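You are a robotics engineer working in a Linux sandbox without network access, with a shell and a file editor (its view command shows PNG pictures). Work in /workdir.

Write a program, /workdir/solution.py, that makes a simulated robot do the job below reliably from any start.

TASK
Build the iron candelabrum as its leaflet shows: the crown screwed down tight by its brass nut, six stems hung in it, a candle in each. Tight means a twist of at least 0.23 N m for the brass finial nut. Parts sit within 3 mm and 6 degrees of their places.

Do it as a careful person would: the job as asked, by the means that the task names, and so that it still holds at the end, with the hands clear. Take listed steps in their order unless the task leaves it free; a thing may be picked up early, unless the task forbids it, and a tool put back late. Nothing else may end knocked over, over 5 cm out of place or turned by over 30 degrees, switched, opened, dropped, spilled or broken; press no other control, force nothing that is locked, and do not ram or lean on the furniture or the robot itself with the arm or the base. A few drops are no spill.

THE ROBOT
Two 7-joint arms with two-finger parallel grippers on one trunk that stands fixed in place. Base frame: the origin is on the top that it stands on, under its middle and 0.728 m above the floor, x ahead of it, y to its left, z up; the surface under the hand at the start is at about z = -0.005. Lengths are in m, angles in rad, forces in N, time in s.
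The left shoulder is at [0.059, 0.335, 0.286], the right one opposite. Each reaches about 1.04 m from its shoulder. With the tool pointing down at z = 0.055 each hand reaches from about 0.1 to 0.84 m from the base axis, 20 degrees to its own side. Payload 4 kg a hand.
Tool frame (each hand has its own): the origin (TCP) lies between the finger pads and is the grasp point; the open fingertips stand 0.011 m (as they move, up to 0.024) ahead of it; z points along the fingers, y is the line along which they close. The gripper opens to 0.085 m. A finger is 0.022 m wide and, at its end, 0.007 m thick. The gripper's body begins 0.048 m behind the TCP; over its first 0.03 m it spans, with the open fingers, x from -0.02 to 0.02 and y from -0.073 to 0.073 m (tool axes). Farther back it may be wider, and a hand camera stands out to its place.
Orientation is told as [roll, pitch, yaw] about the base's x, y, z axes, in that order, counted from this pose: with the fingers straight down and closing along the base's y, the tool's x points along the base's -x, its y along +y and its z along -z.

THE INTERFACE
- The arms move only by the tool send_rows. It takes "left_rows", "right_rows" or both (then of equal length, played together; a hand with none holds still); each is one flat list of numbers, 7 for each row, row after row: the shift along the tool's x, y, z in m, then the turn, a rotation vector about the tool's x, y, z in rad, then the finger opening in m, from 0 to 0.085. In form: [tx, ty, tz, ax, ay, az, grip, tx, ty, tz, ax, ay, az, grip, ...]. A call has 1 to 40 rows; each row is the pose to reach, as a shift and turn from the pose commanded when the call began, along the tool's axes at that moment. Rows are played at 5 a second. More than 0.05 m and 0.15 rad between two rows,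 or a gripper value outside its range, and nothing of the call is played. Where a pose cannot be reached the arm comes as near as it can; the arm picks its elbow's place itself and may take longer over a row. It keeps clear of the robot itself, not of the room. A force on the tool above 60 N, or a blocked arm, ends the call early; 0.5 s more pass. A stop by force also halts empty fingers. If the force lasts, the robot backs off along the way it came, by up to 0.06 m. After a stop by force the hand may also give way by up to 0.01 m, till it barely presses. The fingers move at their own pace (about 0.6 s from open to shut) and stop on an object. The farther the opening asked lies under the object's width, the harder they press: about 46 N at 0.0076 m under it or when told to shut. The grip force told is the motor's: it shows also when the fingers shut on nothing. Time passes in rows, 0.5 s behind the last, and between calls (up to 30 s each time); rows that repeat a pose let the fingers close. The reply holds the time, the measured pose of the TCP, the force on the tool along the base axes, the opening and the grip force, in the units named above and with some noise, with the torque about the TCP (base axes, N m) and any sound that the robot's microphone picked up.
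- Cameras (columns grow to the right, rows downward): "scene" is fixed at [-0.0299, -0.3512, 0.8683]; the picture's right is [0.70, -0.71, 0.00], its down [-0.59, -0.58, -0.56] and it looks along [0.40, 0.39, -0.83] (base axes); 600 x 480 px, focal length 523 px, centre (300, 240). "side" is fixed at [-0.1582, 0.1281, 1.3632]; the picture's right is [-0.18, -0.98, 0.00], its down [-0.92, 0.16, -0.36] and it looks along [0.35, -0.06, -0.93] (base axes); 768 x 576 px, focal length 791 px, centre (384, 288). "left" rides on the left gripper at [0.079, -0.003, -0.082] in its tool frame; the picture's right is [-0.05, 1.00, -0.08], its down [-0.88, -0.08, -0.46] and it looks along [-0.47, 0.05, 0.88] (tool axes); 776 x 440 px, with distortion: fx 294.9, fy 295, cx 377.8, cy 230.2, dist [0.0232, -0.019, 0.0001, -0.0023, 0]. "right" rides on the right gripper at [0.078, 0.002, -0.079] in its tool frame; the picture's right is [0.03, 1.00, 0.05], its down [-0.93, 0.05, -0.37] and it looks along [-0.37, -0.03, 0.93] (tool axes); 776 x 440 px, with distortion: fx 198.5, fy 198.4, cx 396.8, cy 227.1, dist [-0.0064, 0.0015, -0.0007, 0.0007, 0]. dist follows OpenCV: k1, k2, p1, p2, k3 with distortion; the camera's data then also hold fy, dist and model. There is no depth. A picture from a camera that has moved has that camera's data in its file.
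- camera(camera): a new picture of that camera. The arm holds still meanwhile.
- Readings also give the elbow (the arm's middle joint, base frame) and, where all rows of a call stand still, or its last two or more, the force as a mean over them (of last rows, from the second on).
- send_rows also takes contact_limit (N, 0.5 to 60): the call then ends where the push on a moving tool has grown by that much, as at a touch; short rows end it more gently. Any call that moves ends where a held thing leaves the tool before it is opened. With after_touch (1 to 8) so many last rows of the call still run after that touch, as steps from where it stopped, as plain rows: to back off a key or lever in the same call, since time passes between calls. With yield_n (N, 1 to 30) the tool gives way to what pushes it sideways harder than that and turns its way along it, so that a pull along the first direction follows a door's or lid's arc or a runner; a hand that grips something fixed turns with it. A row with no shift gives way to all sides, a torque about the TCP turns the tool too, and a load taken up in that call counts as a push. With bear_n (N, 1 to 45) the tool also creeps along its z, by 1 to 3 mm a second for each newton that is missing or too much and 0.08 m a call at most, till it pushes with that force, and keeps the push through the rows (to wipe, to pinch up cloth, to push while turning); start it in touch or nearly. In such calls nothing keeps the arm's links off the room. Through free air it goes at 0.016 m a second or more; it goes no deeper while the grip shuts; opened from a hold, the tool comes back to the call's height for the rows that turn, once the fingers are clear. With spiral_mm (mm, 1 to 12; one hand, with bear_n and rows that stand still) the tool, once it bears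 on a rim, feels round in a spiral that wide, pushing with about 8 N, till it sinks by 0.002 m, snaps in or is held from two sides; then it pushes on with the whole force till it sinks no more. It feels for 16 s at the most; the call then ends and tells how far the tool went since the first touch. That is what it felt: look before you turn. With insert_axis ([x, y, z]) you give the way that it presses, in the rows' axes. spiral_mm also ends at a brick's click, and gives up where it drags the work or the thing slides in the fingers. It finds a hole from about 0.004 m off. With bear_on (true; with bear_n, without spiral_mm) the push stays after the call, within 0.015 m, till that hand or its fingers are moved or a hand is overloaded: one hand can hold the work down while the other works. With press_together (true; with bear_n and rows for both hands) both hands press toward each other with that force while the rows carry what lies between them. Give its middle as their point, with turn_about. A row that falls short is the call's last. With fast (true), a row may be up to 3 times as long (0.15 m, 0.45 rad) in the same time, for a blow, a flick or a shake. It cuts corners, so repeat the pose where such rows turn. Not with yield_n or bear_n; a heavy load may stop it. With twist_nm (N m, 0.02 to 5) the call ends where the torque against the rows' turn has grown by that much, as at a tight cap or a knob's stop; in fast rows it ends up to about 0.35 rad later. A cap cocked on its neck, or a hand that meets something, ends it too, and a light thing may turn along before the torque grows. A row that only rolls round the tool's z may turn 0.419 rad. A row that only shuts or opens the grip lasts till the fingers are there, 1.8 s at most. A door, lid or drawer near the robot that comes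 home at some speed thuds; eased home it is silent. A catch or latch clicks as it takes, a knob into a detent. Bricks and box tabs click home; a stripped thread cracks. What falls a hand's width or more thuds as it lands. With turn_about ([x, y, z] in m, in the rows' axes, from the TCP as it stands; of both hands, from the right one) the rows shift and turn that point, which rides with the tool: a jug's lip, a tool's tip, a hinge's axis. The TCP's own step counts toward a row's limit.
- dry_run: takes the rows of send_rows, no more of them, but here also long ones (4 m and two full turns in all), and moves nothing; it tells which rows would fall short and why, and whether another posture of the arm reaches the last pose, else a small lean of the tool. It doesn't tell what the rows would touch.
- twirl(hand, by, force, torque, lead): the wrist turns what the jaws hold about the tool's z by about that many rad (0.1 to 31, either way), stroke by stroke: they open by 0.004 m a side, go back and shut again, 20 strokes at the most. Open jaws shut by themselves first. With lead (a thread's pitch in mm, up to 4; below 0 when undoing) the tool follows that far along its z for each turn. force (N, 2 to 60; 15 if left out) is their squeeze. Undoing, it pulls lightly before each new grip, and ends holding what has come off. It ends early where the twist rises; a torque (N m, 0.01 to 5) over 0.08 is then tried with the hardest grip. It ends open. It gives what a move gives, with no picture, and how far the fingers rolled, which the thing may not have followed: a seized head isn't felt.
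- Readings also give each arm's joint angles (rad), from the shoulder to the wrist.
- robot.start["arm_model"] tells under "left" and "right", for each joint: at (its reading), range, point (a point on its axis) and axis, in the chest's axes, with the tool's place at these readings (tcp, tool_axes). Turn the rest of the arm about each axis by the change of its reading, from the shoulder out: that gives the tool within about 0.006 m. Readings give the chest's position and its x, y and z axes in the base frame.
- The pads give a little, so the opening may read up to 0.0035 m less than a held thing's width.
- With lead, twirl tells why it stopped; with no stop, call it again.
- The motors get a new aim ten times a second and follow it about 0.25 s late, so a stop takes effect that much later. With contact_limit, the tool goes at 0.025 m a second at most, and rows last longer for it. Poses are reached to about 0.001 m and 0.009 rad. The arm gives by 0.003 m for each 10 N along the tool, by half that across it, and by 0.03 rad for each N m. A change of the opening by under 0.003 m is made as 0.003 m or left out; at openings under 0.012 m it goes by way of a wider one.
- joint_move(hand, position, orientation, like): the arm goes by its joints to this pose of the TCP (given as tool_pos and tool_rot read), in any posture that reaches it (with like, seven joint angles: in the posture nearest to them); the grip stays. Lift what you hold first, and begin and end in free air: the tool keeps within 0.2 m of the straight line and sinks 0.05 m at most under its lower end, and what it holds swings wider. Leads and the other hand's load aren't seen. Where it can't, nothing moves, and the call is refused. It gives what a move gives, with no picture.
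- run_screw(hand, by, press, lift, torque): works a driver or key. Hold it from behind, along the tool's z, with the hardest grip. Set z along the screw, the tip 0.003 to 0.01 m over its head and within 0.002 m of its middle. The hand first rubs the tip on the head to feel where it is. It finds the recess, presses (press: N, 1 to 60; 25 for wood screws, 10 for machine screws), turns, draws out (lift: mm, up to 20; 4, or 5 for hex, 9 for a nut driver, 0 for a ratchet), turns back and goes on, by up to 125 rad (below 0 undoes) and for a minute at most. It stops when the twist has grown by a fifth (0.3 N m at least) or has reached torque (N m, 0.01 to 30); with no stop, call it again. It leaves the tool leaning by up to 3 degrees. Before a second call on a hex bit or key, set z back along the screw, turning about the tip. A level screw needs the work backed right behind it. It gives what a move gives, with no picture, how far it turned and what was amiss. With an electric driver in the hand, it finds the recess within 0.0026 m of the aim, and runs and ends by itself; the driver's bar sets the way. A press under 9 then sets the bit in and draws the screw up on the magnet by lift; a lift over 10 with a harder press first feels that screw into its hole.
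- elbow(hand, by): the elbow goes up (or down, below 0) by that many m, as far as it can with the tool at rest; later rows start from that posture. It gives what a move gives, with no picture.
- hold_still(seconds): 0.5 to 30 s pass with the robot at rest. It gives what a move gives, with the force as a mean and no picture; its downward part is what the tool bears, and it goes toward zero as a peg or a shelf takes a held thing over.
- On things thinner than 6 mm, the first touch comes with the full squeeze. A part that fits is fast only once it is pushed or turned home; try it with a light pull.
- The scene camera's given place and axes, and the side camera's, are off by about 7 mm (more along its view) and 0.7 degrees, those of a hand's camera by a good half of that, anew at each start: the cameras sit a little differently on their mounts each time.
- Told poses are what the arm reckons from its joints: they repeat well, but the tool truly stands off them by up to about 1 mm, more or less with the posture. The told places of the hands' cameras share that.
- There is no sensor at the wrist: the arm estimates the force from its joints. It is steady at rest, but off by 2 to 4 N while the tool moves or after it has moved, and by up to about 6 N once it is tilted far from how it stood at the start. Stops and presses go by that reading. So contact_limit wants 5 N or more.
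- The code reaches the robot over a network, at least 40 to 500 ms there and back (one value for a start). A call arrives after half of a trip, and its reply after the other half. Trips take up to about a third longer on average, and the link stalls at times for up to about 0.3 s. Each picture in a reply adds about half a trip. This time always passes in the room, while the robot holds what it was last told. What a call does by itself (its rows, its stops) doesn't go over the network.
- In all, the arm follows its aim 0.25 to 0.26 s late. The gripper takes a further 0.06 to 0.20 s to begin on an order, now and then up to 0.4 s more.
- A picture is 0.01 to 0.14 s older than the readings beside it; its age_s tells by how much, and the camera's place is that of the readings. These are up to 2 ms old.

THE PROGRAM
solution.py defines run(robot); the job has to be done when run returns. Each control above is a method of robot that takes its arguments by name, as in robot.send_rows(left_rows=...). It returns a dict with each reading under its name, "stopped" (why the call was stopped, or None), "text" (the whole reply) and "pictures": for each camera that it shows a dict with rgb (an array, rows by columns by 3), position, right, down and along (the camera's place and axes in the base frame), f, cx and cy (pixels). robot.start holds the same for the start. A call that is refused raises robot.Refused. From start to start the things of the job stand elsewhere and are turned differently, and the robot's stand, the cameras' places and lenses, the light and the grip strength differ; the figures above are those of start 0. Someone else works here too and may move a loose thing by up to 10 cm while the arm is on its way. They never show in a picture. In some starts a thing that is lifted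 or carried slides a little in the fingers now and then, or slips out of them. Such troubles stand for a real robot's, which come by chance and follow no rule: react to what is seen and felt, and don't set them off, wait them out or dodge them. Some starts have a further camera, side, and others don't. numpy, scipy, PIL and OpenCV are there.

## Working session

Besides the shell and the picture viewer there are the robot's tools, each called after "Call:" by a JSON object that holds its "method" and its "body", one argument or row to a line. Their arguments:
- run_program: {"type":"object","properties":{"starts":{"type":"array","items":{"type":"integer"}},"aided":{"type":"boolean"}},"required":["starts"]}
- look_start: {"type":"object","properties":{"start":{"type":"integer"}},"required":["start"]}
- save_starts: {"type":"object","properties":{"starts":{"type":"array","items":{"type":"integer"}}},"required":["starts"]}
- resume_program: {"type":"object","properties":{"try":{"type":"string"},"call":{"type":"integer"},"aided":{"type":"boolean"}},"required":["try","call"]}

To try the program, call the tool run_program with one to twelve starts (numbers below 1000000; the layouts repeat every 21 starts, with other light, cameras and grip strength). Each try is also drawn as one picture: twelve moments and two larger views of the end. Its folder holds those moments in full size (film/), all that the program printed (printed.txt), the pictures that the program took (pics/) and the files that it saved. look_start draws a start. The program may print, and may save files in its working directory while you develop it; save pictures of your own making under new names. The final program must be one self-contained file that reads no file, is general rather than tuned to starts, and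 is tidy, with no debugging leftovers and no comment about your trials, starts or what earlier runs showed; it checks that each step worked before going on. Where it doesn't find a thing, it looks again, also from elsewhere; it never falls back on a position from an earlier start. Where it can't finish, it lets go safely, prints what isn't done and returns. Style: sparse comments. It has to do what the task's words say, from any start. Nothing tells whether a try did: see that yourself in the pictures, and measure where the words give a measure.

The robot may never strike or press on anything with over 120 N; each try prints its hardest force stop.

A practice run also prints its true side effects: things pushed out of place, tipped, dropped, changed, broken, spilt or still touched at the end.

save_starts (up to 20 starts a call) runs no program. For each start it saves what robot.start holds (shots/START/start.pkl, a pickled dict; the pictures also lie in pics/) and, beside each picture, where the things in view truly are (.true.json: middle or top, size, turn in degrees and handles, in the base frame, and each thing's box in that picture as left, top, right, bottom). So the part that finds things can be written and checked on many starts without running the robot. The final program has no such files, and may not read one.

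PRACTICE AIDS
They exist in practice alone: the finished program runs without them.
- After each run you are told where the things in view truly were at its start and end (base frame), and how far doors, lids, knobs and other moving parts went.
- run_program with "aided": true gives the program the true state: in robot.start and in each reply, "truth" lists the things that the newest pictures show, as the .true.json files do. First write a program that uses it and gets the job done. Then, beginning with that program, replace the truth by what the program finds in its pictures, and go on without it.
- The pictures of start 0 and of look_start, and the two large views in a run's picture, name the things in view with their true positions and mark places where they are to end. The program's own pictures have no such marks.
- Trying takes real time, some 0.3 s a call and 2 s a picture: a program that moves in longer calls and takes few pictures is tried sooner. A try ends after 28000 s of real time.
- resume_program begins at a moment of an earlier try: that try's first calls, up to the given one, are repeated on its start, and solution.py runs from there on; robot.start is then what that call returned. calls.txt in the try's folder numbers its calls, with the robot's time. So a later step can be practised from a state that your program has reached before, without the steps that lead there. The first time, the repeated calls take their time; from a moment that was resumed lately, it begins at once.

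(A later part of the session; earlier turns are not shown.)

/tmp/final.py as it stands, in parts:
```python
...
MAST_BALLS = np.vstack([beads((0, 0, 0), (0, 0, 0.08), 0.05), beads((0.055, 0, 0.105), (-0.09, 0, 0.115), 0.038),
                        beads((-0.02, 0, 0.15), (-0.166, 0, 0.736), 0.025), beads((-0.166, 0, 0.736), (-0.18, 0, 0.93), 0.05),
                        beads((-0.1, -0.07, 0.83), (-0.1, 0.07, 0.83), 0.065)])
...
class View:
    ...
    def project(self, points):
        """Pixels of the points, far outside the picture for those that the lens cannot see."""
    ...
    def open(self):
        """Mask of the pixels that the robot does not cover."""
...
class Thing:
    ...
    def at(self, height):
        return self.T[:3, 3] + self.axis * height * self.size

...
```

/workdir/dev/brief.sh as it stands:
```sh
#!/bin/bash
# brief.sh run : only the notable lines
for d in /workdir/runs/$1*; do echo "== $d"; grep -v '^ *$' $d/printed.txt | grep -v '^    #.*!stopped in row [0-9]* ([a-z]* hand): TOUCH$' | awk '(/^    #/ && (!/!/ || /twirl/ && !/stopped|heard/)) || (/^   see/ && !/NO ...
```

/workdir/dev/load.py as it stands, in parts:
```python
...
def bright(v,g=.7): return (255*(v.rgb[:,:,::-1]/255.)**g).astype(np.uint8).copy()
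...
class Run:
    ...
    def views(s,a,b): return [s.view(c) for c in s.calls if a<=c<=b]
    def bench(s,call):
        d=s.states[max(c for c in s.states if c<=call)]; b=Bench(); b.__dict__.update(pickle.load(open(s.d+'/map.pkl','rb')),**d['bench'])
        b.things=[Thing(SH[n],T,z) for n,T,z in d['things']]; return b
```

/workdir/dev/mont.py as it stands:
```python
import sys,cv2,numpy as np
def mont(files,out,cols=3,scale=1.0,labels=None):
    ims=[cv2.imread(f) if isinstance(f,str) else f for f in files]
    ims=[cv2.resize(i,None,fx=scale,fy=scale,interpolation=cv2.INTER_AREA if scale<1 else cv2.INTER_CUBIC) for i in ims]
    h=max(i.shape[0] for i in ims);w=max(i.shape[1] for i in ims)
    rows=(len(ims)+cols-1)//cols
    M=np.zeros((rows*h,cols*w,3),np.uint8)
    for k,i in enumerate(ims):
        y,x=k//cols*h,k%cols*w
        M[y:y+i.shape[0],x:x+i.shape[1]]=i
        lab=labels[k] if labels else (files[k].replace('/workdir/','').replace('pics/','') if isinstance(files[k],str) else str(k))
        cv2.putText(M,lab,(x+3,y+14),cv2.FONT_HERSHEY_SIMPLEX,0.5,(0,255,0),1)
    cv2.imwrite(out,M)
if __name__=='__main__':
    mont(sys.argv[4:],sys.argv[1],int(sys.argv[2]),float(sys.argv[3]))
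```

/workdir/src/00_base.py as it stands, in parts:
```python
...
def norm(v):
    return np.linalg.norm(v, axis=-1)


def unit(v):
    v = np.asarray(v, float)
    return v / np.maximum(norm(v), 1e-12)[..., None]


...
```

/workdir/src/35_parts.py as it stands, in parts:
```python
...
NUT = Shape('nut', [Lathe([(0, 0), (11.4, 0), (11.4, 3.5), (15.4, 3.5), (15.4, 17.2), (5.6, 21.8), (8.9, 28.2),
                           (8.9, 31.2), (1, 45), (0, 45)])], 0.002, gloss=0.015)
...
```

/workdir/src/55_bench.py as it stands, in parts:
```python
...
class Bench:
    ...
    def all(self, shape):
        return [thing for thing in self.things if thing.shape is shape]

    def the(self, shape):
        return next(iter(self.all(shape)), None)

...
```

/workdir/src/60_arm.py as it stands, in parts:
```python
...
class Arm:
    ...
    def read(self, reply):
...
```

View /workdir/runs/038_start1015/film.png

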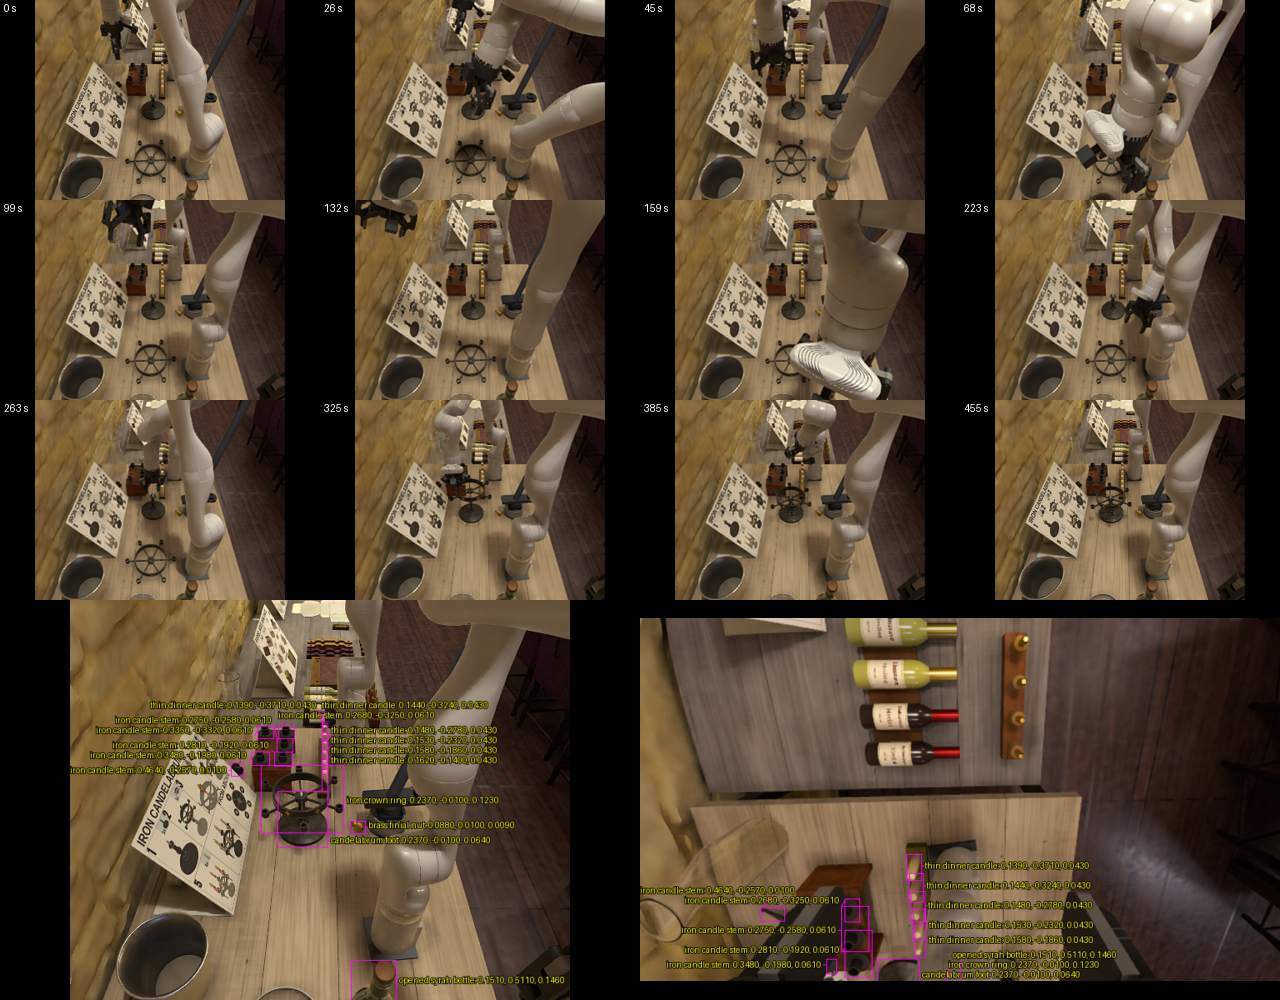

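```bash
cd /workdir && grep -av "^    #" runs/039_start1015/printed.txt | tr -d '\0' | cut -c1-150 | grep -av "see candle\|see stem\|     stem\|     candle" | head -70; cat src/15_hand.py | sed -n 1,86p
```

```text
 FOUND 
     foot [223.9 -32.1 -5.6] t0.0 m0.69 
     rack [307.9 -262.5 -5.3] t0.0 m0.58 
     strip [150.3 -255.5 -5.1] t0.0 m0.57 missing ['crown', 'nut', 'stem', 'candle'] hints ['[256.8 274.8 22.4]']
 SLOW jump by 0.8
 FOUND missing ['crown', 'nut', 'stem', 'candle'] hints ['[256.1 275.3 22.8]']
 FOUND 
     nut [73.9 25.4 9.7] t91.4 m0.47 
 FOUND 
     crown [255.1 274.9 -5.4] t0.0 m0.59 missing [] hints []
STEP at call 90 t226 cpu56 [0, 0, 0, 0]
 GRASP foot [223.8 -31.6 -4.6] t0.0 left cost 1.3 lean 0 w33/51 way [0.0 0.0 12.0]
 SLOW jump by 0.7
   see foot [223.8 -31.6 -4.6] t0.0 moved [-0.9 0.1 0.1] m0.11 n1 NOT SEEN  TRUE [39.2 62.6 -1.2] t0
the foot is not where it should be
   see nut [74.1 24.7 7.8] t91.4 moved [0.2 -0.6 -1.8] m0.42 n2   TRUE [-0.6 1.2 1.7] t90
 FOUND 
     foot [263.6 29.8 -6.5] t0.0 m0.62 missing [] hints []
STEP at call 114 t276 cpu59 [0, 0, 0, 0]
 GRASP crown [255.1 274.9 -5.4] t0.0 right cost 2.2 lean 0 w3/21 way [0.0 0.0 110.0]
   see crown [256.0 275.4 -5.1] t0.0 moved [0.8 0.6 0.3] m0.64 n1 yaw-2.7  TRUE [0.0 0.6 -0.7] t0
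   see crown [256.2 275.5 -5.1] t0.0 moved [0.2 0.1 -0.0] m0.63 n2 yaw-2.6  TRUE [-0.2 0.5 -0.7] t0
 INSERT crown [263.6 29.8 108.7] t0.0 right cost 0.8 lean 0 w2/20 way [0.0 0.0 28.3]
   held crown [264.1 30.4 161.4] t0.7 slid [0.3 0.6 0.9] m 0.60 0.64 0.65  TRUE [0.0 0.5 -0.3] t1
   see foot [261.8 30.7 -5.9] t0.0 moved [-1.7 0.9 0.6] m0.62 n1   TRUE [1.2 0.3 0.2] t0
   held crown [262.1 30.1 145.0] t0.6 slid [-0.0 0.1 0.0] m 0.69 0.69 0.69  TRUE [-0.0 -0.2 -0.8] t1
   see foot [262.0 30.5 -5.5] t0.0 moved [0.1 -0.2 0.4] m0.66 n1   TRUE [1.0 0.5 -0.3] t0
   inserted, off [0.4 -0.4 1.1]
   see crown [262.0 30.0 110.5] t0.0 moved [-0.0 -0.5 0.7] m0.65 n1 yaw-0.2  TRUE [1.0 1.0 -0.3] t0
STEP at call 139 t331 cpu62 [1, 0, 0, 0]
   see foot [262.2 30.4 -4.6] t0.0 moved [0.2 0.4 0.2] m0.64 n5   TRUE [0.8 0.6 -1.2] t0
   see crown [262.0 30.2 110.7] t0.0 moved [-0.2 -0.2 0.1] m0.66 n5 yaw-0.1  TRUE [1.0 0.8 -0.6] t0
   see nut [73.7 25.8 10.0] t91.1 moved [-0.4 1.0 2.1] m0.41 n3   TRUE [0.1 0.4 -0.6] t90
 FOUND missing [] hints []
   see foot [262.4 30.2 -4.7] t0.0 moved [0.5 0.1 -0.2] m0.68 n4   TRUE [0.6 0.8 -1.1] t0
   see crown [261.9 30.1 110.9] t0.0 moved [-0.5 -0.1 0.3] m0.59 n5 yaw-0.2  TRUE [1.1 0.9 -0.7] t0
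 FOUND 
     nut [73.8 25.7 10.5] t90.5 m0.52 missing [] hints []
   see rack [307.7 -261.8 -4.6] t0.0 moved [0.0 0.3 -0.1] m0.58 n2  
 FOUND 
STEP at call 179 t419 cpu78 [1, 0, 0, 0]
Not done: 1 x nut not in place; 6 x stem not in place; 6 x candle not in place; the nut is not tight
END t438 cpu85 calls 183 pics 55
                                                                                                                                                      
# ---------------------------------------------------------------- shape of the robot

def fingertip(opening):
    """How far the fingertips stand ahead of the TCP."""
    return np.sqrt(0.0575 ** 2 - (opening / 2 - 0.0057) ** 2) - 0.033


def knuckle(opening):
    drive = 0.8 * (1 - opening / WIDE) - 0.13
    return 0.0306 + 0.0318 * np.cos(drive), -0.0835 + 0.0318 * np.sin(drive)


def finger_blocks(opening):
    """The links of both fingers, each as the eight corners of a block in the tool frame."""
    w, tip, (ky, kz) = opening / 2, fingertip(opening), knuckle(opening)
    outlines = [
        (0.011, [(w, tip), (w + 0.0075, tip), (w, tip - 0.038), (w + 0.0075, tip - 0.038)]),
        (0.008, [(w + 0.006, tip - 0.005), (w + 0.009, tip - 0.005), (w + 0.006, tip - 0.036), (w + 0.017, tip - 0.036)]),
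        (0.014, [(w + 0.002, tip - 0.037), (w + 0.018, tip - 0.035), (w + 0.002, tip - 0.052), (w + 0.032, tip - 0.048)]),
        (0.0198, [(w + 0.001, tip - 0.038), (w + 0.014, tip - 0.041), (0.006, -0.074), (0.022, -0.081)]),
        (0.0198, [(w + 0.018, tip - 0.046), (w + 0.032, tip - 0.045), (ky - 0.008, kz), (ky + 0.008, kz)])]
    return [np.array([(sx * x, sy * y, z) for sx in (-1, 1) for y, z in corners])
            for x, corners in outlines for sy in (-1, 1)]


def block(low, high):
    return np.array([(x, y, z) for x in (low[0], high[0]) for z in (low[2], high[2]) for y in (low[1], high[1])])


def skin(corners, step):
    """Points on the faces of an eight-cornered block."""
    c = corners.reshape(2, 2, 2, 3)
    weights = []
    for k in range(3):
        t = np.linspace(0, 1, int(np.ceil(norm(np.diff(c, axis=k)).max() / step)) + 1)
        weights.append(np.stack([1 - t, t], 1))
    grid = np.einsum('ia,jb,kc,abcd->ijkd', *weights, c)
    outer = np.ones(grid.shape[:3], bool)
    outer[1:-1, 1:-1, 1:-1] = False
    return grid[outer]


PALM = block((-0.03, -0.04, -0.095), (0.03, 0.04, -0.064))


def beads(a, b, radius):
    """Balls (x, y, z, radius) that fill a rod."""
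    centres = np.linspace(a, b, int(np.ceil(norm(np.subtract(b, a)) / min(1.2 * radius, 0.03))) + 1)
    return np.c_[centres, np.full(len(centres), radius)]


def placed(T, balls):
    centres = balls[..., :3] @ np.swapaxes(T[..., :3, :3], -1, -2) + T[..., None, :3, 3]
    return np.concatenate([centres, np.broadcast_to(balls[..., 3:], centres.shape[:-1] + (1,))], -1)


@functools.lru_cache(64)
def hand_balls(opening):
    w, tip = opening / 2, fingertip(opening)
    half = [beads((x, w + 0.004, tip - 0.004), (x, w + 0.004, tip - 0.032), 0.004) for x in (-0.007, 0, 0.007)]
    half += [[(x, w + y, tip, 0) for x in (-0.011, 0.011) for y in (0, 0.007)],
             beads((0, w + 0.007, tip - 0.018), (0, w + 0.010, tip - 0.034), 0.007)]
    for x in (-0.01, 0.01):
        half += [beads((x, w + 0.010, tip - 0.044), (x, 0.014, -0.078), 0.0105),
                 beads((x, w + 0.022, tip - 0.050), (x, *knuckle(opening)), 0.0105)]
    half = np.vstack(half + [[(0, 0.016, -0.092, 0.03)]])
    return np.vstack([half, half * (1, -1, 1, 1), beads((0, 0, -0.12), (0, 0, -0.31), 0.047), CAMERA_BALLS])


CAMERA_BALLS = np.array([(0.083, 0, -0.096, 0.025), (0.055, 0, -0.11, 0.022),
                         (0.058, 0.025, -0.158, 0.025), (0.058, -0.025, -0.158, 0.025)])
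MAST_BALLS = np.vstack([beads((0, 0, 0), (0, 0, 0.08), 0.05), beads((0.055, 0, 0.105), (-0.09, 0, 0.115), 0.038),
                        beads((-0.02, 0, 0.15), (-0.166, 0, 0.736), 0.025), beads((-0.166, 0, 0.736), (-0.18, 0, 0.93), 0.05),
                        beads((-0.1, -0.07, 0.83), (-0.1, 0.07, 0.83), 0.065)])
BALL_SKIN = unit([v for v in itertools.product((-1, 0, 1), repeat=3) if any(v)])


def arm_balls(places):
    """Balls along the upper arm (the first eight) and the forearm, from the places of the joints."""
    shares = np.linspace(0.38, 1, 8)[:, None], np.linspace(0.125, 1, 8)[:, None]
    centres = np.concatenate([places[..., None, j, :] * (1 - s) + places[..., None, j + 2, :] * s
                              for j, s in zip((1, 3), shares)], -2)
    radii = np.array([0.05] * 5 + [0.065] * 4 + [0.05] * 7)[:, None]
    return np.concatenate([centres, np.broadcast_to(radii, centres.shape[:-1] + (1,))], -1)
```

```bash
cd /workdir && cat src/72_grips.py
```

```text
# ---------------------------------------------------------------- ways to take a part and to put it down

@dataclass(eq=False)
class Grip:
    """A way to hold a part, as the tool's pose in the part's frame. Only a firm one serves to seat it."""
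    tool: np.ndarray
    width: float
    cost: float = 0.0
    firm: bool = True
    play: float = 0.0


def pinches(tip, ahead, across, width, cost=0.0, firm=True):
    return [Grip(pose(np.stack([np.cross(y, ahead), y, ahead], 1), tip - ahead * fingertip(width)), width, cost, firm)
            for y in (across, -across)]


def round_grips(width, floor, tilts, deepest, cost=0.0, firm=True):
    """Grips across a round body, tilted from its axis; the pads stay above floor and pass the axis by deepest at most."""
    grips = []
    for tilt in np.radians(tilts):
        sine, cosine = np.sin(tilt), np.cos(tilt)
        past = min(0.007 * sine, deepest - 0.011 * abs(cosine)) * (tilt > 0)
        grips += pinches(EZ * (floor + 0.011 * sine) - EX * past, -cosine * EZ - sine * EX, EY, width, cost + 0.6 * (tilt > 0), firm)
    return grips


def grips_for(shape, size):
    tilts = range(0, 91, 15)
    if shape is FOOT:
        return round_grips(0.0346 * size, 0.107 * size, [0], 0)
    if shape is CROWN:
        out = heading(np.pi / 6)
        return pinches((RING_RADIUS * out + 0.005 * EZ) * size, -EZ, out, 0.003)
    if shape is NUT:
        return round_grips(0.0308 * size, 0.004, [0], 0) + round_grips(0.0308 * size, 0.0025, tilts[2:], 0.0154 * size - 0.003)
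    if shape is CANDLE:
        deepest = 0.00965 * size - 0.0028
        return (round_grips(0.0193 * size, 0.057 * size, tilts[:3], 0.012) + round_grips(0.0193 * size, 0.048 * size, tilts[3:], deepest)
                + [grip for floor in (0.004, 0.03) for grip in round_grips(0.0193 * size, floor, (60, 90, 115, 140), deepest, 1, False)])
    return (round_grips(0.0253 * size, CUP_FLOOR * size + 0.003, tilts, 0.013)
            + [grip for floor in (0.012, 0.045)
               for grip in round_grips(0.01 * size, floor * size, (60, 75, 90, 110, 135), 0.006, 3 - 50 * floor, False)]
            + pinches((0.0152 * EX + 0.0868 * EZ) * size, -EX, EZ, 0.005, 2, False))


def eye_grips(size):
    return [Grip(shifted(grip.tool, EYES[0] * size), grip.width) for grip in round_grips(0.02 * size, -0.003, (45, 60, 75, 90), 0.015)]


def level_frame(thing):
    """The frame of a round thing, with x upward if it lies."""
    axis = thing.axis
    up = unit(EZ - axis[2] * axis)
    return pose(np.stack([up, np.cross(axis, up), axis], 1), thing.at(0)) if axis[2] ** 2 < 0.98 else thing.T


def odd_grips(thing, room, rng, by_rim):
    """The roomiest of many shallow, slanting and skewed pinches, across a part or on its pan's rim: good enough to drag it."""
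    points, radii = thing.points(), norm(thing.shape.points[:, :2]) * thing.size
    heights = (CUP_FLOOR * thing.size,) * 2 if by_rim else (0.002, thing.shape.points[:, 2].max())
    depths = (-0.02 * thing.size, -0.011 * thing.size) if by_rim else (0.001, 0.006)
    low, high = np.array([heights, (-1.25, 1.25), (-1.25, 1.25), (-0.5, 0.5), (-0.008, 0.008), depths, (-1, 1)]).T
    wrist = beads((0, 0, -0.32), (0, 0, -0.39), 0.047)

    def rate(numbers):
        height, x, y, skew, aside, past, side = numbers
        ahead = -rot((x, y, 0))[:, 2]
        across = rot(ahead * (skew + by_rim * np.pi / 2)) @ unit(np.cross(thing.axis, ahead)) * (1 if side > 0 else -1)
        R = np.stack([np.cross(across, ahead), across, ahead], 1)
        local = (points - thing.at(height)) @ R - (aside, 0, past)
        inside = (abs(local[:, 0]) < 0.009) & (abs(local[:, 2] + 0.018) < 0.018)
        swept = local[(abs(local[:, 0]) < 0.013) & (local[:, 2] < 0.002), 1]
        bite, width = -local[inside, 2].min(initial=0), 0.004 if by_rim else 2 * radii[inside].max(initial=0)
        if not (bite > 0.005 and width < 0.034 and -0.002 < np.ptp(swept) - width < 0.014):
            return np.inf, numbers, None
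        tool = pose(R, thing.at(height) + R @ (aside, (swept.min() + swept.max()) / 2, past - fingertip(width)))
        swivel = np.arccos(abs(across @ thing.axis)) if by_rim else abs(skew)
        cost = 6 * swivel + 150 * abs(aside) + 300 * max(0.011 - bite if by_rim else 0.006 - past, 0)
        grip = Grip(inverse(level_frame(thing)) @ tool, width, cost, False, max(np.ptp(swept) - width - 0.003, 0))
        gaps = room(placed(tool, np.vstack([hand_with(width + grip.play + SNUG), wrist]))[:, None])
        return cost + 600 * np.maximum(0.005 - gaps, 0).sum(), numbers, grip

    found, score = [], operator.itemgetter(0)
    for slant, turn in itertools.product((0.6, 1.1), np.arange(10) * np.pi / 5):
        trials = rng.uniform(low, high, (120, 7))
        trials[:, 1:3] = 0.2 * trials[:, 1:3] + slant * heading(turn)[:2]
        best = min(map(rate, trials), key=score)
        for spread in np.linspace(0.1, 0.01, 200) if best[2] else ():
            best = min(best, rate(np.clip(rng.normal(best[1], spread * (high - low)), low, high)), key=score)
        found.append(best[2])
    return list(filter(None, found))


@dataclass(eq=False)
class Site:
    """A pose at which a part is taken or put, and the free ways out of it, each a cost and a list of shifts."""
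    thing: Thing
    ways: list
    cost: float = 0.0
    carrier: Thing = None

    def stances(self, grip):
        count = 6 if self.thing.shape is CROWN else 24
        return level_frame(self.thing) @ np.array([pose(rot(EZ * 2 * np.pi * k / count)) for k in range(count)]) @ grip.tool


def along_way(shifts, step):
    corners = [np.zeros(3), *shifts]
    return np.vstack([corners[0]] + [np.linspace(a, b, int(norm(b - a) / step) + 2)[1:] for a, b in zip(corners, corners[1:])])


def slides(thing, lengths):
    return [length * way + 0.003 * EZ for length in lengths for way in heading(np.arange(12) * np.pi / 6 + np.arctan2(*thing.axis[1::-1]))]


def scraping(thing, room, shifts):
    gaps = room(thing.balls() + np.pad(along_way(shifts, 0.004), ((0, 0), (0, 1)))[2:, None])
    return 400 * np.maximum(0.0025 - gaps, 0).sum() + 15 * norm(shifts[0][:2])


def site_of(thing, bench, cost=0.0):
    carrier = bench.socket(thing)
    if carrier:
        out = thing.axis * (ENTRY[thing.shape] * thing.size + 0.004)
        return Site(thing, [(0, [out, out + EZ * (0.026 if carrier.shape is not STRIP else 0.075)])], cost, carrier)
    room, ways = Obstacles([(bench.solid([thing]), 0)], [], -1).room, []
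    for shifts in [[0.11 * EZ]] + [[slide, slide + 0.11 * EZ] for slide in slides(thing, (0.012, 0.03, 0.06, 0.1))]:
        ways.append((scraping(thing, room, shifts), shifts))
        if ways[0][0] < 0.3:
            break
    return Site(thing, sorted(ways, key=lambda way: way[0])[:3], cost)


def ways_out(thing, bench):
    """A site for each way along the table that would bring a part more into the open."""
    solid = bench.solid([thing])
    room, plan_view = Obstacles([(solid, 0)], [], -1).room, spatial.cKDTree(solid[:, :2])

    def crowded(shift):
        points = thing.balls()[:, :3] + shift
        free = np.minimum(plan_view.query(points[:, :2])[0], bench.wall[1] - 0.06 - points @ bench.wall[0] if bench.wall else 1)
        return 200 * np.maximum(0.05 - free, 0).mean()

    sites = [Site(thing, [(0, [slide])], scraping(thing, room, [slide]) + crowded(slide))
             for slide in slides(thing, (0.025, 0.05, 0.08, 0.12)) if crowded(slide) < crowded(0) - 0.5]
    return sorted(sites, key=lambda site: site.cost)[:14]


@dataclass(eq=False)
class Visit:
    """How an arm stands at a site; the empty hand comes or goes by one shift, the loaded hand by a list of them."""
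    cost: float
    arm: Arm
    site: Site
    grip: Grip
    tool: np.ndarray
    opening: float
    empty: np.ndarray
    loaded: list
    first: np.ndarray
    last: np.ndarray


SNUG, TIGHTEST = 0.008, -0.003


def narrowness(gap):
    return np.where(gap > TIGHTEST, 50 * (Obstacles.AMPLE - gap) + 600 * np.maximum(0.005 - gap, 0), np.inf)


def gap_on(reach, T, hand, shifts):
    return reach.room(placed(T, hand) + np.pad(along_way(shifts, 0.012), ((0, 0), (0, 1)))[:, None]).min()


def best_approach(reach, T, hand):
    """The roomiest straight way for an empty hand to come to a pose or to leave it: the gap and the shift."""
    shifts = [0.075 * unit(rise * EZ - T[:3, 2]) for rise in (0, 0.7, 2)]
    return max(((gap_on(reach, T, hand, [shift]), shift) for shift in shifts), key=lambda way: round(way[0], 3))


def best_visit(reach, sites, grip, coming_from, taking, shunned, limit=np.inf):
    """The best way to take the part from one of these sites, or to put it there, if one costs less than the limit."""
    empty_hand, shut_hand = hand_with(grip.width + grip.play + SNUG), hand_with(grip.width)
    toll = 1 if taking else 2
    stances = [(site, T) for site in sites for T in site.stances(grip) if lean(T) < 1.65]
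    if not stances:
        return None
    tools = np.array([T for _, T in stances])
    balls = placed(tools, empty_hand)
    plain = 1.2 * lean(tools) ** 2 + 2 * reach.bench.hazard(balls) + shunned(reach.arm, tools) + [site.cost for site, _ in stances]
    bounds, best = plain + narrowness(reach.room(balls)), None
    for k in np.argsort(bounds):
        if bounds[k] >= limit - 0.3:
            break
        site, T = stances[k]
        q, awkward = reach.postures(T)
        if bounds[k] + (awkward + toll * travel_cost(coming_from, q)).min(initial=np.inf) >= limit:
            continue
        gap, empty = best_approach(reach, T, empty_hand)
        squeeze, loaded = min(((cost + narrowness(min(gap, gap_on(reach, T, shut_hand, shifts))), shifts) for cost, shifts in site.ways),
                              key=lambda way: way[0])
        path = [shifted(T, shift) for shift in (empty, *along_way(loaded, 0.06))]
        first, last, awkward = reach.through(path if taking else path[::-1])
        costs = plain[k] + squeeze + awkward + toll * travel_cost(coming_from, first)
        if costs.min(initial=np.inf) < limit:
            limit, opening = costs.min(), max(grip.width + grip.play + SNUG + np.clip(gap - 0.002, 0, 0.01), 0.013)
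            best = Visit(limit, reach.arm, site, grip, T, opening, empty, loaded, first[costs.argmin()], last[costs.argmin()])
    return best


def best_transfer(reaches, source, goals, grips, shunned, limit=np.inf):
    """The cheapest way to bring a part from its site to one of the goals: the cost and the visit that takes it."""
    best = None
    for grip, reach in itertools.product(grips, reaches):
        take = best_visit(reach, [source], grip, reach.arm.q, True, shunned, limit - grip.cost - 0.7)
        put = take and best_visit(reach, goals, grip, take.last, False, shunned, limit - grip.cost - take.cost)
        if put:
            limit, best = grip.cost + take.cost + put.cost, take
    return (limit, best) if best else (np.inf, None)
```

```bash
cd /workdir && cat dev/mock.py | head -90; cat dev/odd.sh; cat dev/t_under.sh dev/pre_under.py
```

```text
"""mock.py runfolder [call]: plays the planner against a perfect robot (no vision)."""
import sys,os,pickle,re,time
sys.path.insert(0,'/workdir'); os.chdir('/tmp')
import numpy as np, solution as S
from solution import *
folder='/workdir/runs/'+sys.argv[1]; start=int(re.search(r'start(\d+)',folder).group(1))
st=pickle.load(open(folder+'/states.pkl','rb'))[0]; call=int(sys.argv[2]) if len(sys.argv)>2 else min(st)
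class R:
    class Refused(Exception): pass
    def __init__(s):
        s.start=pickle.load(open('/workdir/shots/0/start.pkl','rb')); s.t=0; s.r=dict(s.start)
    def out(s,a,q,stopped=None):
        T=a.chain.forward(q)[0]
        s.r.update({a.name+'_tool_pos':T[:3,3],a.name+'_tool_rot':as_angles(T),a.name+'_joint angles':q,'stopped':stopped,'text':''}); return dict(s.r)
    def joint_move(s,hand,position,orientation,like):
        a=B.arms[hand=='right']; s.t+=abs(a.q-like).max()/.33+1; return s.out(a,np.array(like))
    def camera(s,camera):
        a=B.arms[camera=='right']; T=a.T@a.lens
        return dict(pictures={camera:dict(s.start['pictures'][camera],position=T[:3,3],right=T[:3,0],down=T[:3,1],along=T[:3,2])})
    def twirl(s,hand,**k):
        a=B.arms[hand=='right']; s.t+=240; s.r[hand+'_gripper_width']=.045; return s.out(a,a.chain.solve(shifted(a.T,-EZ*.009),a.q),'the twist at the wrist rose to the torque asked for')
    def send_rows(s,left_rows=None,right_rows=None,**k):
        a=B.arms[left_rows is None]; rows=np.reshape(left_rows or right_rows,(-1,7)); q=a.q; s.t+=len(rows)*.2+.8
        assert len(rows)<=40; d=np.diff(np.vstack([np.zeros(7),rows]),axis=0); assert norm(d[:,:3]).max()<=.05 and norm(d[:,3:6]).max()<=(.419 if abs(d[:,:5]).max()<1e-6 else .15),d
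        if k.get('contact_limit') in (5,6): rows[:,:3]*=1-(.006 if k['contact_limit']==6 else .01)/norm(rows[-1,:3])
        for r in rows:
            q2=a.chain.solve(a.T@pose(rot(r[3:6]),r[:3]),q)
            if q2 is None or a.chain.margin(q2).min()<0: print('   !!! row unreachable'); break
            q=q2
        g=rows[-1,6]; w=a.width if a.load else B.visit.grip.width if B.visit else 0
        s.r[a.name+'_gripper_width']=max(g,w)
        return s.out(a,q,'touch' if k.get('contact_limit') in (5,6) else None)
SMOKE=os.environ.get('SMOKE'); r=R(); B=Builder(S._Robot(r) if SMOKE else r); d=S._restore(B,folder,call)
for a,x in zip(B.arms,d['arms']): r.r[a.name+'_gripper_width']=a.empty_width+.002 if a.load else a.grip; a.read(r.out(a,x[6]))
if SMOKE:
    f0=S.fit
    def f(g,*a,**k): f0(g,*a,**k); return Thing(g.shape,g.T,g.size,.7)
    S.fit=f; c0=Fitter.check_load; n=[0]
    def c(s,a):
        n[0]+=1
        if n[0]==3: raise Askew('test')
        if n[0]==7: raise Trouble('test')
        return c0(s,a)
    Fitter.check_load=c
else: S.in_sight=lambda *a:1; Explorer.snap=lambda *a:None; Surveyor.confirm=lambda *a,**k:True; Fitter.see_load=lambda s,a:(None,False); Surveyor.review=lambda s,*a,**k:print(' REVIEW')
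Fitter.is_down=lambda *a:True
if os.environ.get('PRE'): exec(os.environ['PRE'])
B.work(); print('UNDONE',B.undone(),'t%.0f cpu%.0f'%(r.t,time.process_time()))
#!/bin/bash
# odd.sh run [width]: only the unusual lines
/workdir/dev/brief.sh $1 ${2:-140} | grep -v "^ INSERT.*cost [0-5]\.\|^STEP\|^ GRASP.*cost [0-5]\.\|^ FOUND $\|^ FOUND missing \[\]\|^     [a-z]* \[.*missing \['nut', 'stem\|^ FOUND missing \['nut', 'stem\|twirl\|spiral_mm\|^ STEADY True" | grep -v "missing \[\] hints\|SLOW jump by 0\|^ ROUTE.*hazard 0.0.0.0.0.0\|^ LAY\|^ INSERT.*cost [6-9]\." | uniq -c | sed 's/^ *1 //'
#!/bin/bash
cd /workdir
one(){ SEED=$2 PRE="exec(open('/workdir/dev/pre_under.py').read())" OMP_NUM_THREADS=1 python dev/mock.py $1 $(grep '^STEP' runs/$1/printed.txt | tail -1 | cut -d' ' -f4) > /tmp/under_$1_$2.txt 2>&1; echo "$(grep CASE /tmp/under_$1_$2.txt) grasps $(grep -c 'GRASP stem' /tmp/under_$1_$2.txt) noway $(grep -c 'no free' /tmp/under_$1_$2.txt) $(tail -1 /tmp/under_$1_$2.txt | cut -c1-40)"; }
export -f one
for x in "$@"; do echo ${x/:/ }; done | xargs -P2 -L1 bash -c 'one $0 $1'
np.set_printoptions(precision=3,suppress=True,linewidth=200)
b=B.bench; g=np.random.default_rng(int(os.environ['SEED'])); rack=b.the(RACK)
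t=b.all(STEM)[-1]; c=[c for c in b.all(CANDLE) if b.socket(c) is t][0]
c.T=max(b.holes(CANDLE),key=lambda h:norm(h[0].at(0)-B.foot_place))[0].T
tree=spatial.cKDTree(b.solid([t]))
while True:
    p,a=g.uniform((-.06,-.06),(.06,.06)),g.uniform(0,2*np.pi); ax=rack.T[:3,:3]@(np.sqrt(1-.2495**2)*heading(a)+.2495*EZ)
    t.T=along_axis(ax,carry(rack.T,np.r_[p,0])-ax*.0555*t.size); t.T=shifted(t.T,EZ*(b.table-t.points()[:,2].min()))
    if tree.query(t.points())[0].min()>.003: break
print('CASE',sys.argv[1],os.environ['SEED'],'pan at',t.at(.089)[:2]-rack.at(0)[:2],'axis',t.axis[:2])
Builder.check_all=lambda s:None
```

```bash
cd /workdir && cat > /tmp/v.py <<'EOF'
exec(open('/workdir/dev/load.py').read())
R=Run('039_start1015'); b=R.bench(139); nut=b.the(NUT)
ims=[]
V=[v for v in R.views(0,200) if norm(v.eye-nut.at(0))<.42 and (abs(v.project(nut.at(0)[None])[0]-np.array(v.size)/2)<np.array(v.size)/2-30).all()]
print([(v.call,v.eye.round(2).tolist()) for v in V])
for v in V[-8:]:
    im=bright(v,.6)
    for c in MAST_BALLS[:14]:
        p=v.project(c[:3]+c[3]*unit(np.random.default_rng(0).normal(size=(200,3))))
        cv2.polylines(im,[cv2.convexHull(p.astype(np.int32))],True,(0,255,0),1)
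    c=v.project(np.array([[.04,0,.05]]))[0].astype(int); a=np.clip(c-(160,150),0,np.array(v.size)-(320,300))
    ims.append(im[a[1]:a[1]+300,a[0]:a[0]+320])
cv2.imwrite('/tmp/m.png',np.vstack([np.hstack(ims[:4]),np.hstack(ims[4:8])]))
EOF
python /tmp/v.py
```

```text
[(60, [0.17, -0.16, 0.34]), (100, [0.25, -0.11, 0.29]), (104, [0.05, -0.08, 0.32]), (106, [0.22, -0.21, 0.32]), (111, [0.33, 0.11, 0.32]), (114, [0.21, 0.15, 0.32]), (132, [0.36, 0.06, 0.27]), (134, [0.36, 0.06, 0.25]), (139, [0.36, 0.06, 0.29]), (147, [0.3, 0.19, 0.31]), (149, [0.12, 0.11, 0.31]), (155, [0.13, 0.15, 0.31]), (157, [0.01, 0.03, 0.34]), (160, [-0.01, -0.13, 0.31]), (165, [0.18, -0.16, 0.31]), (167, [0.27, 0.02, 0.31])]
```

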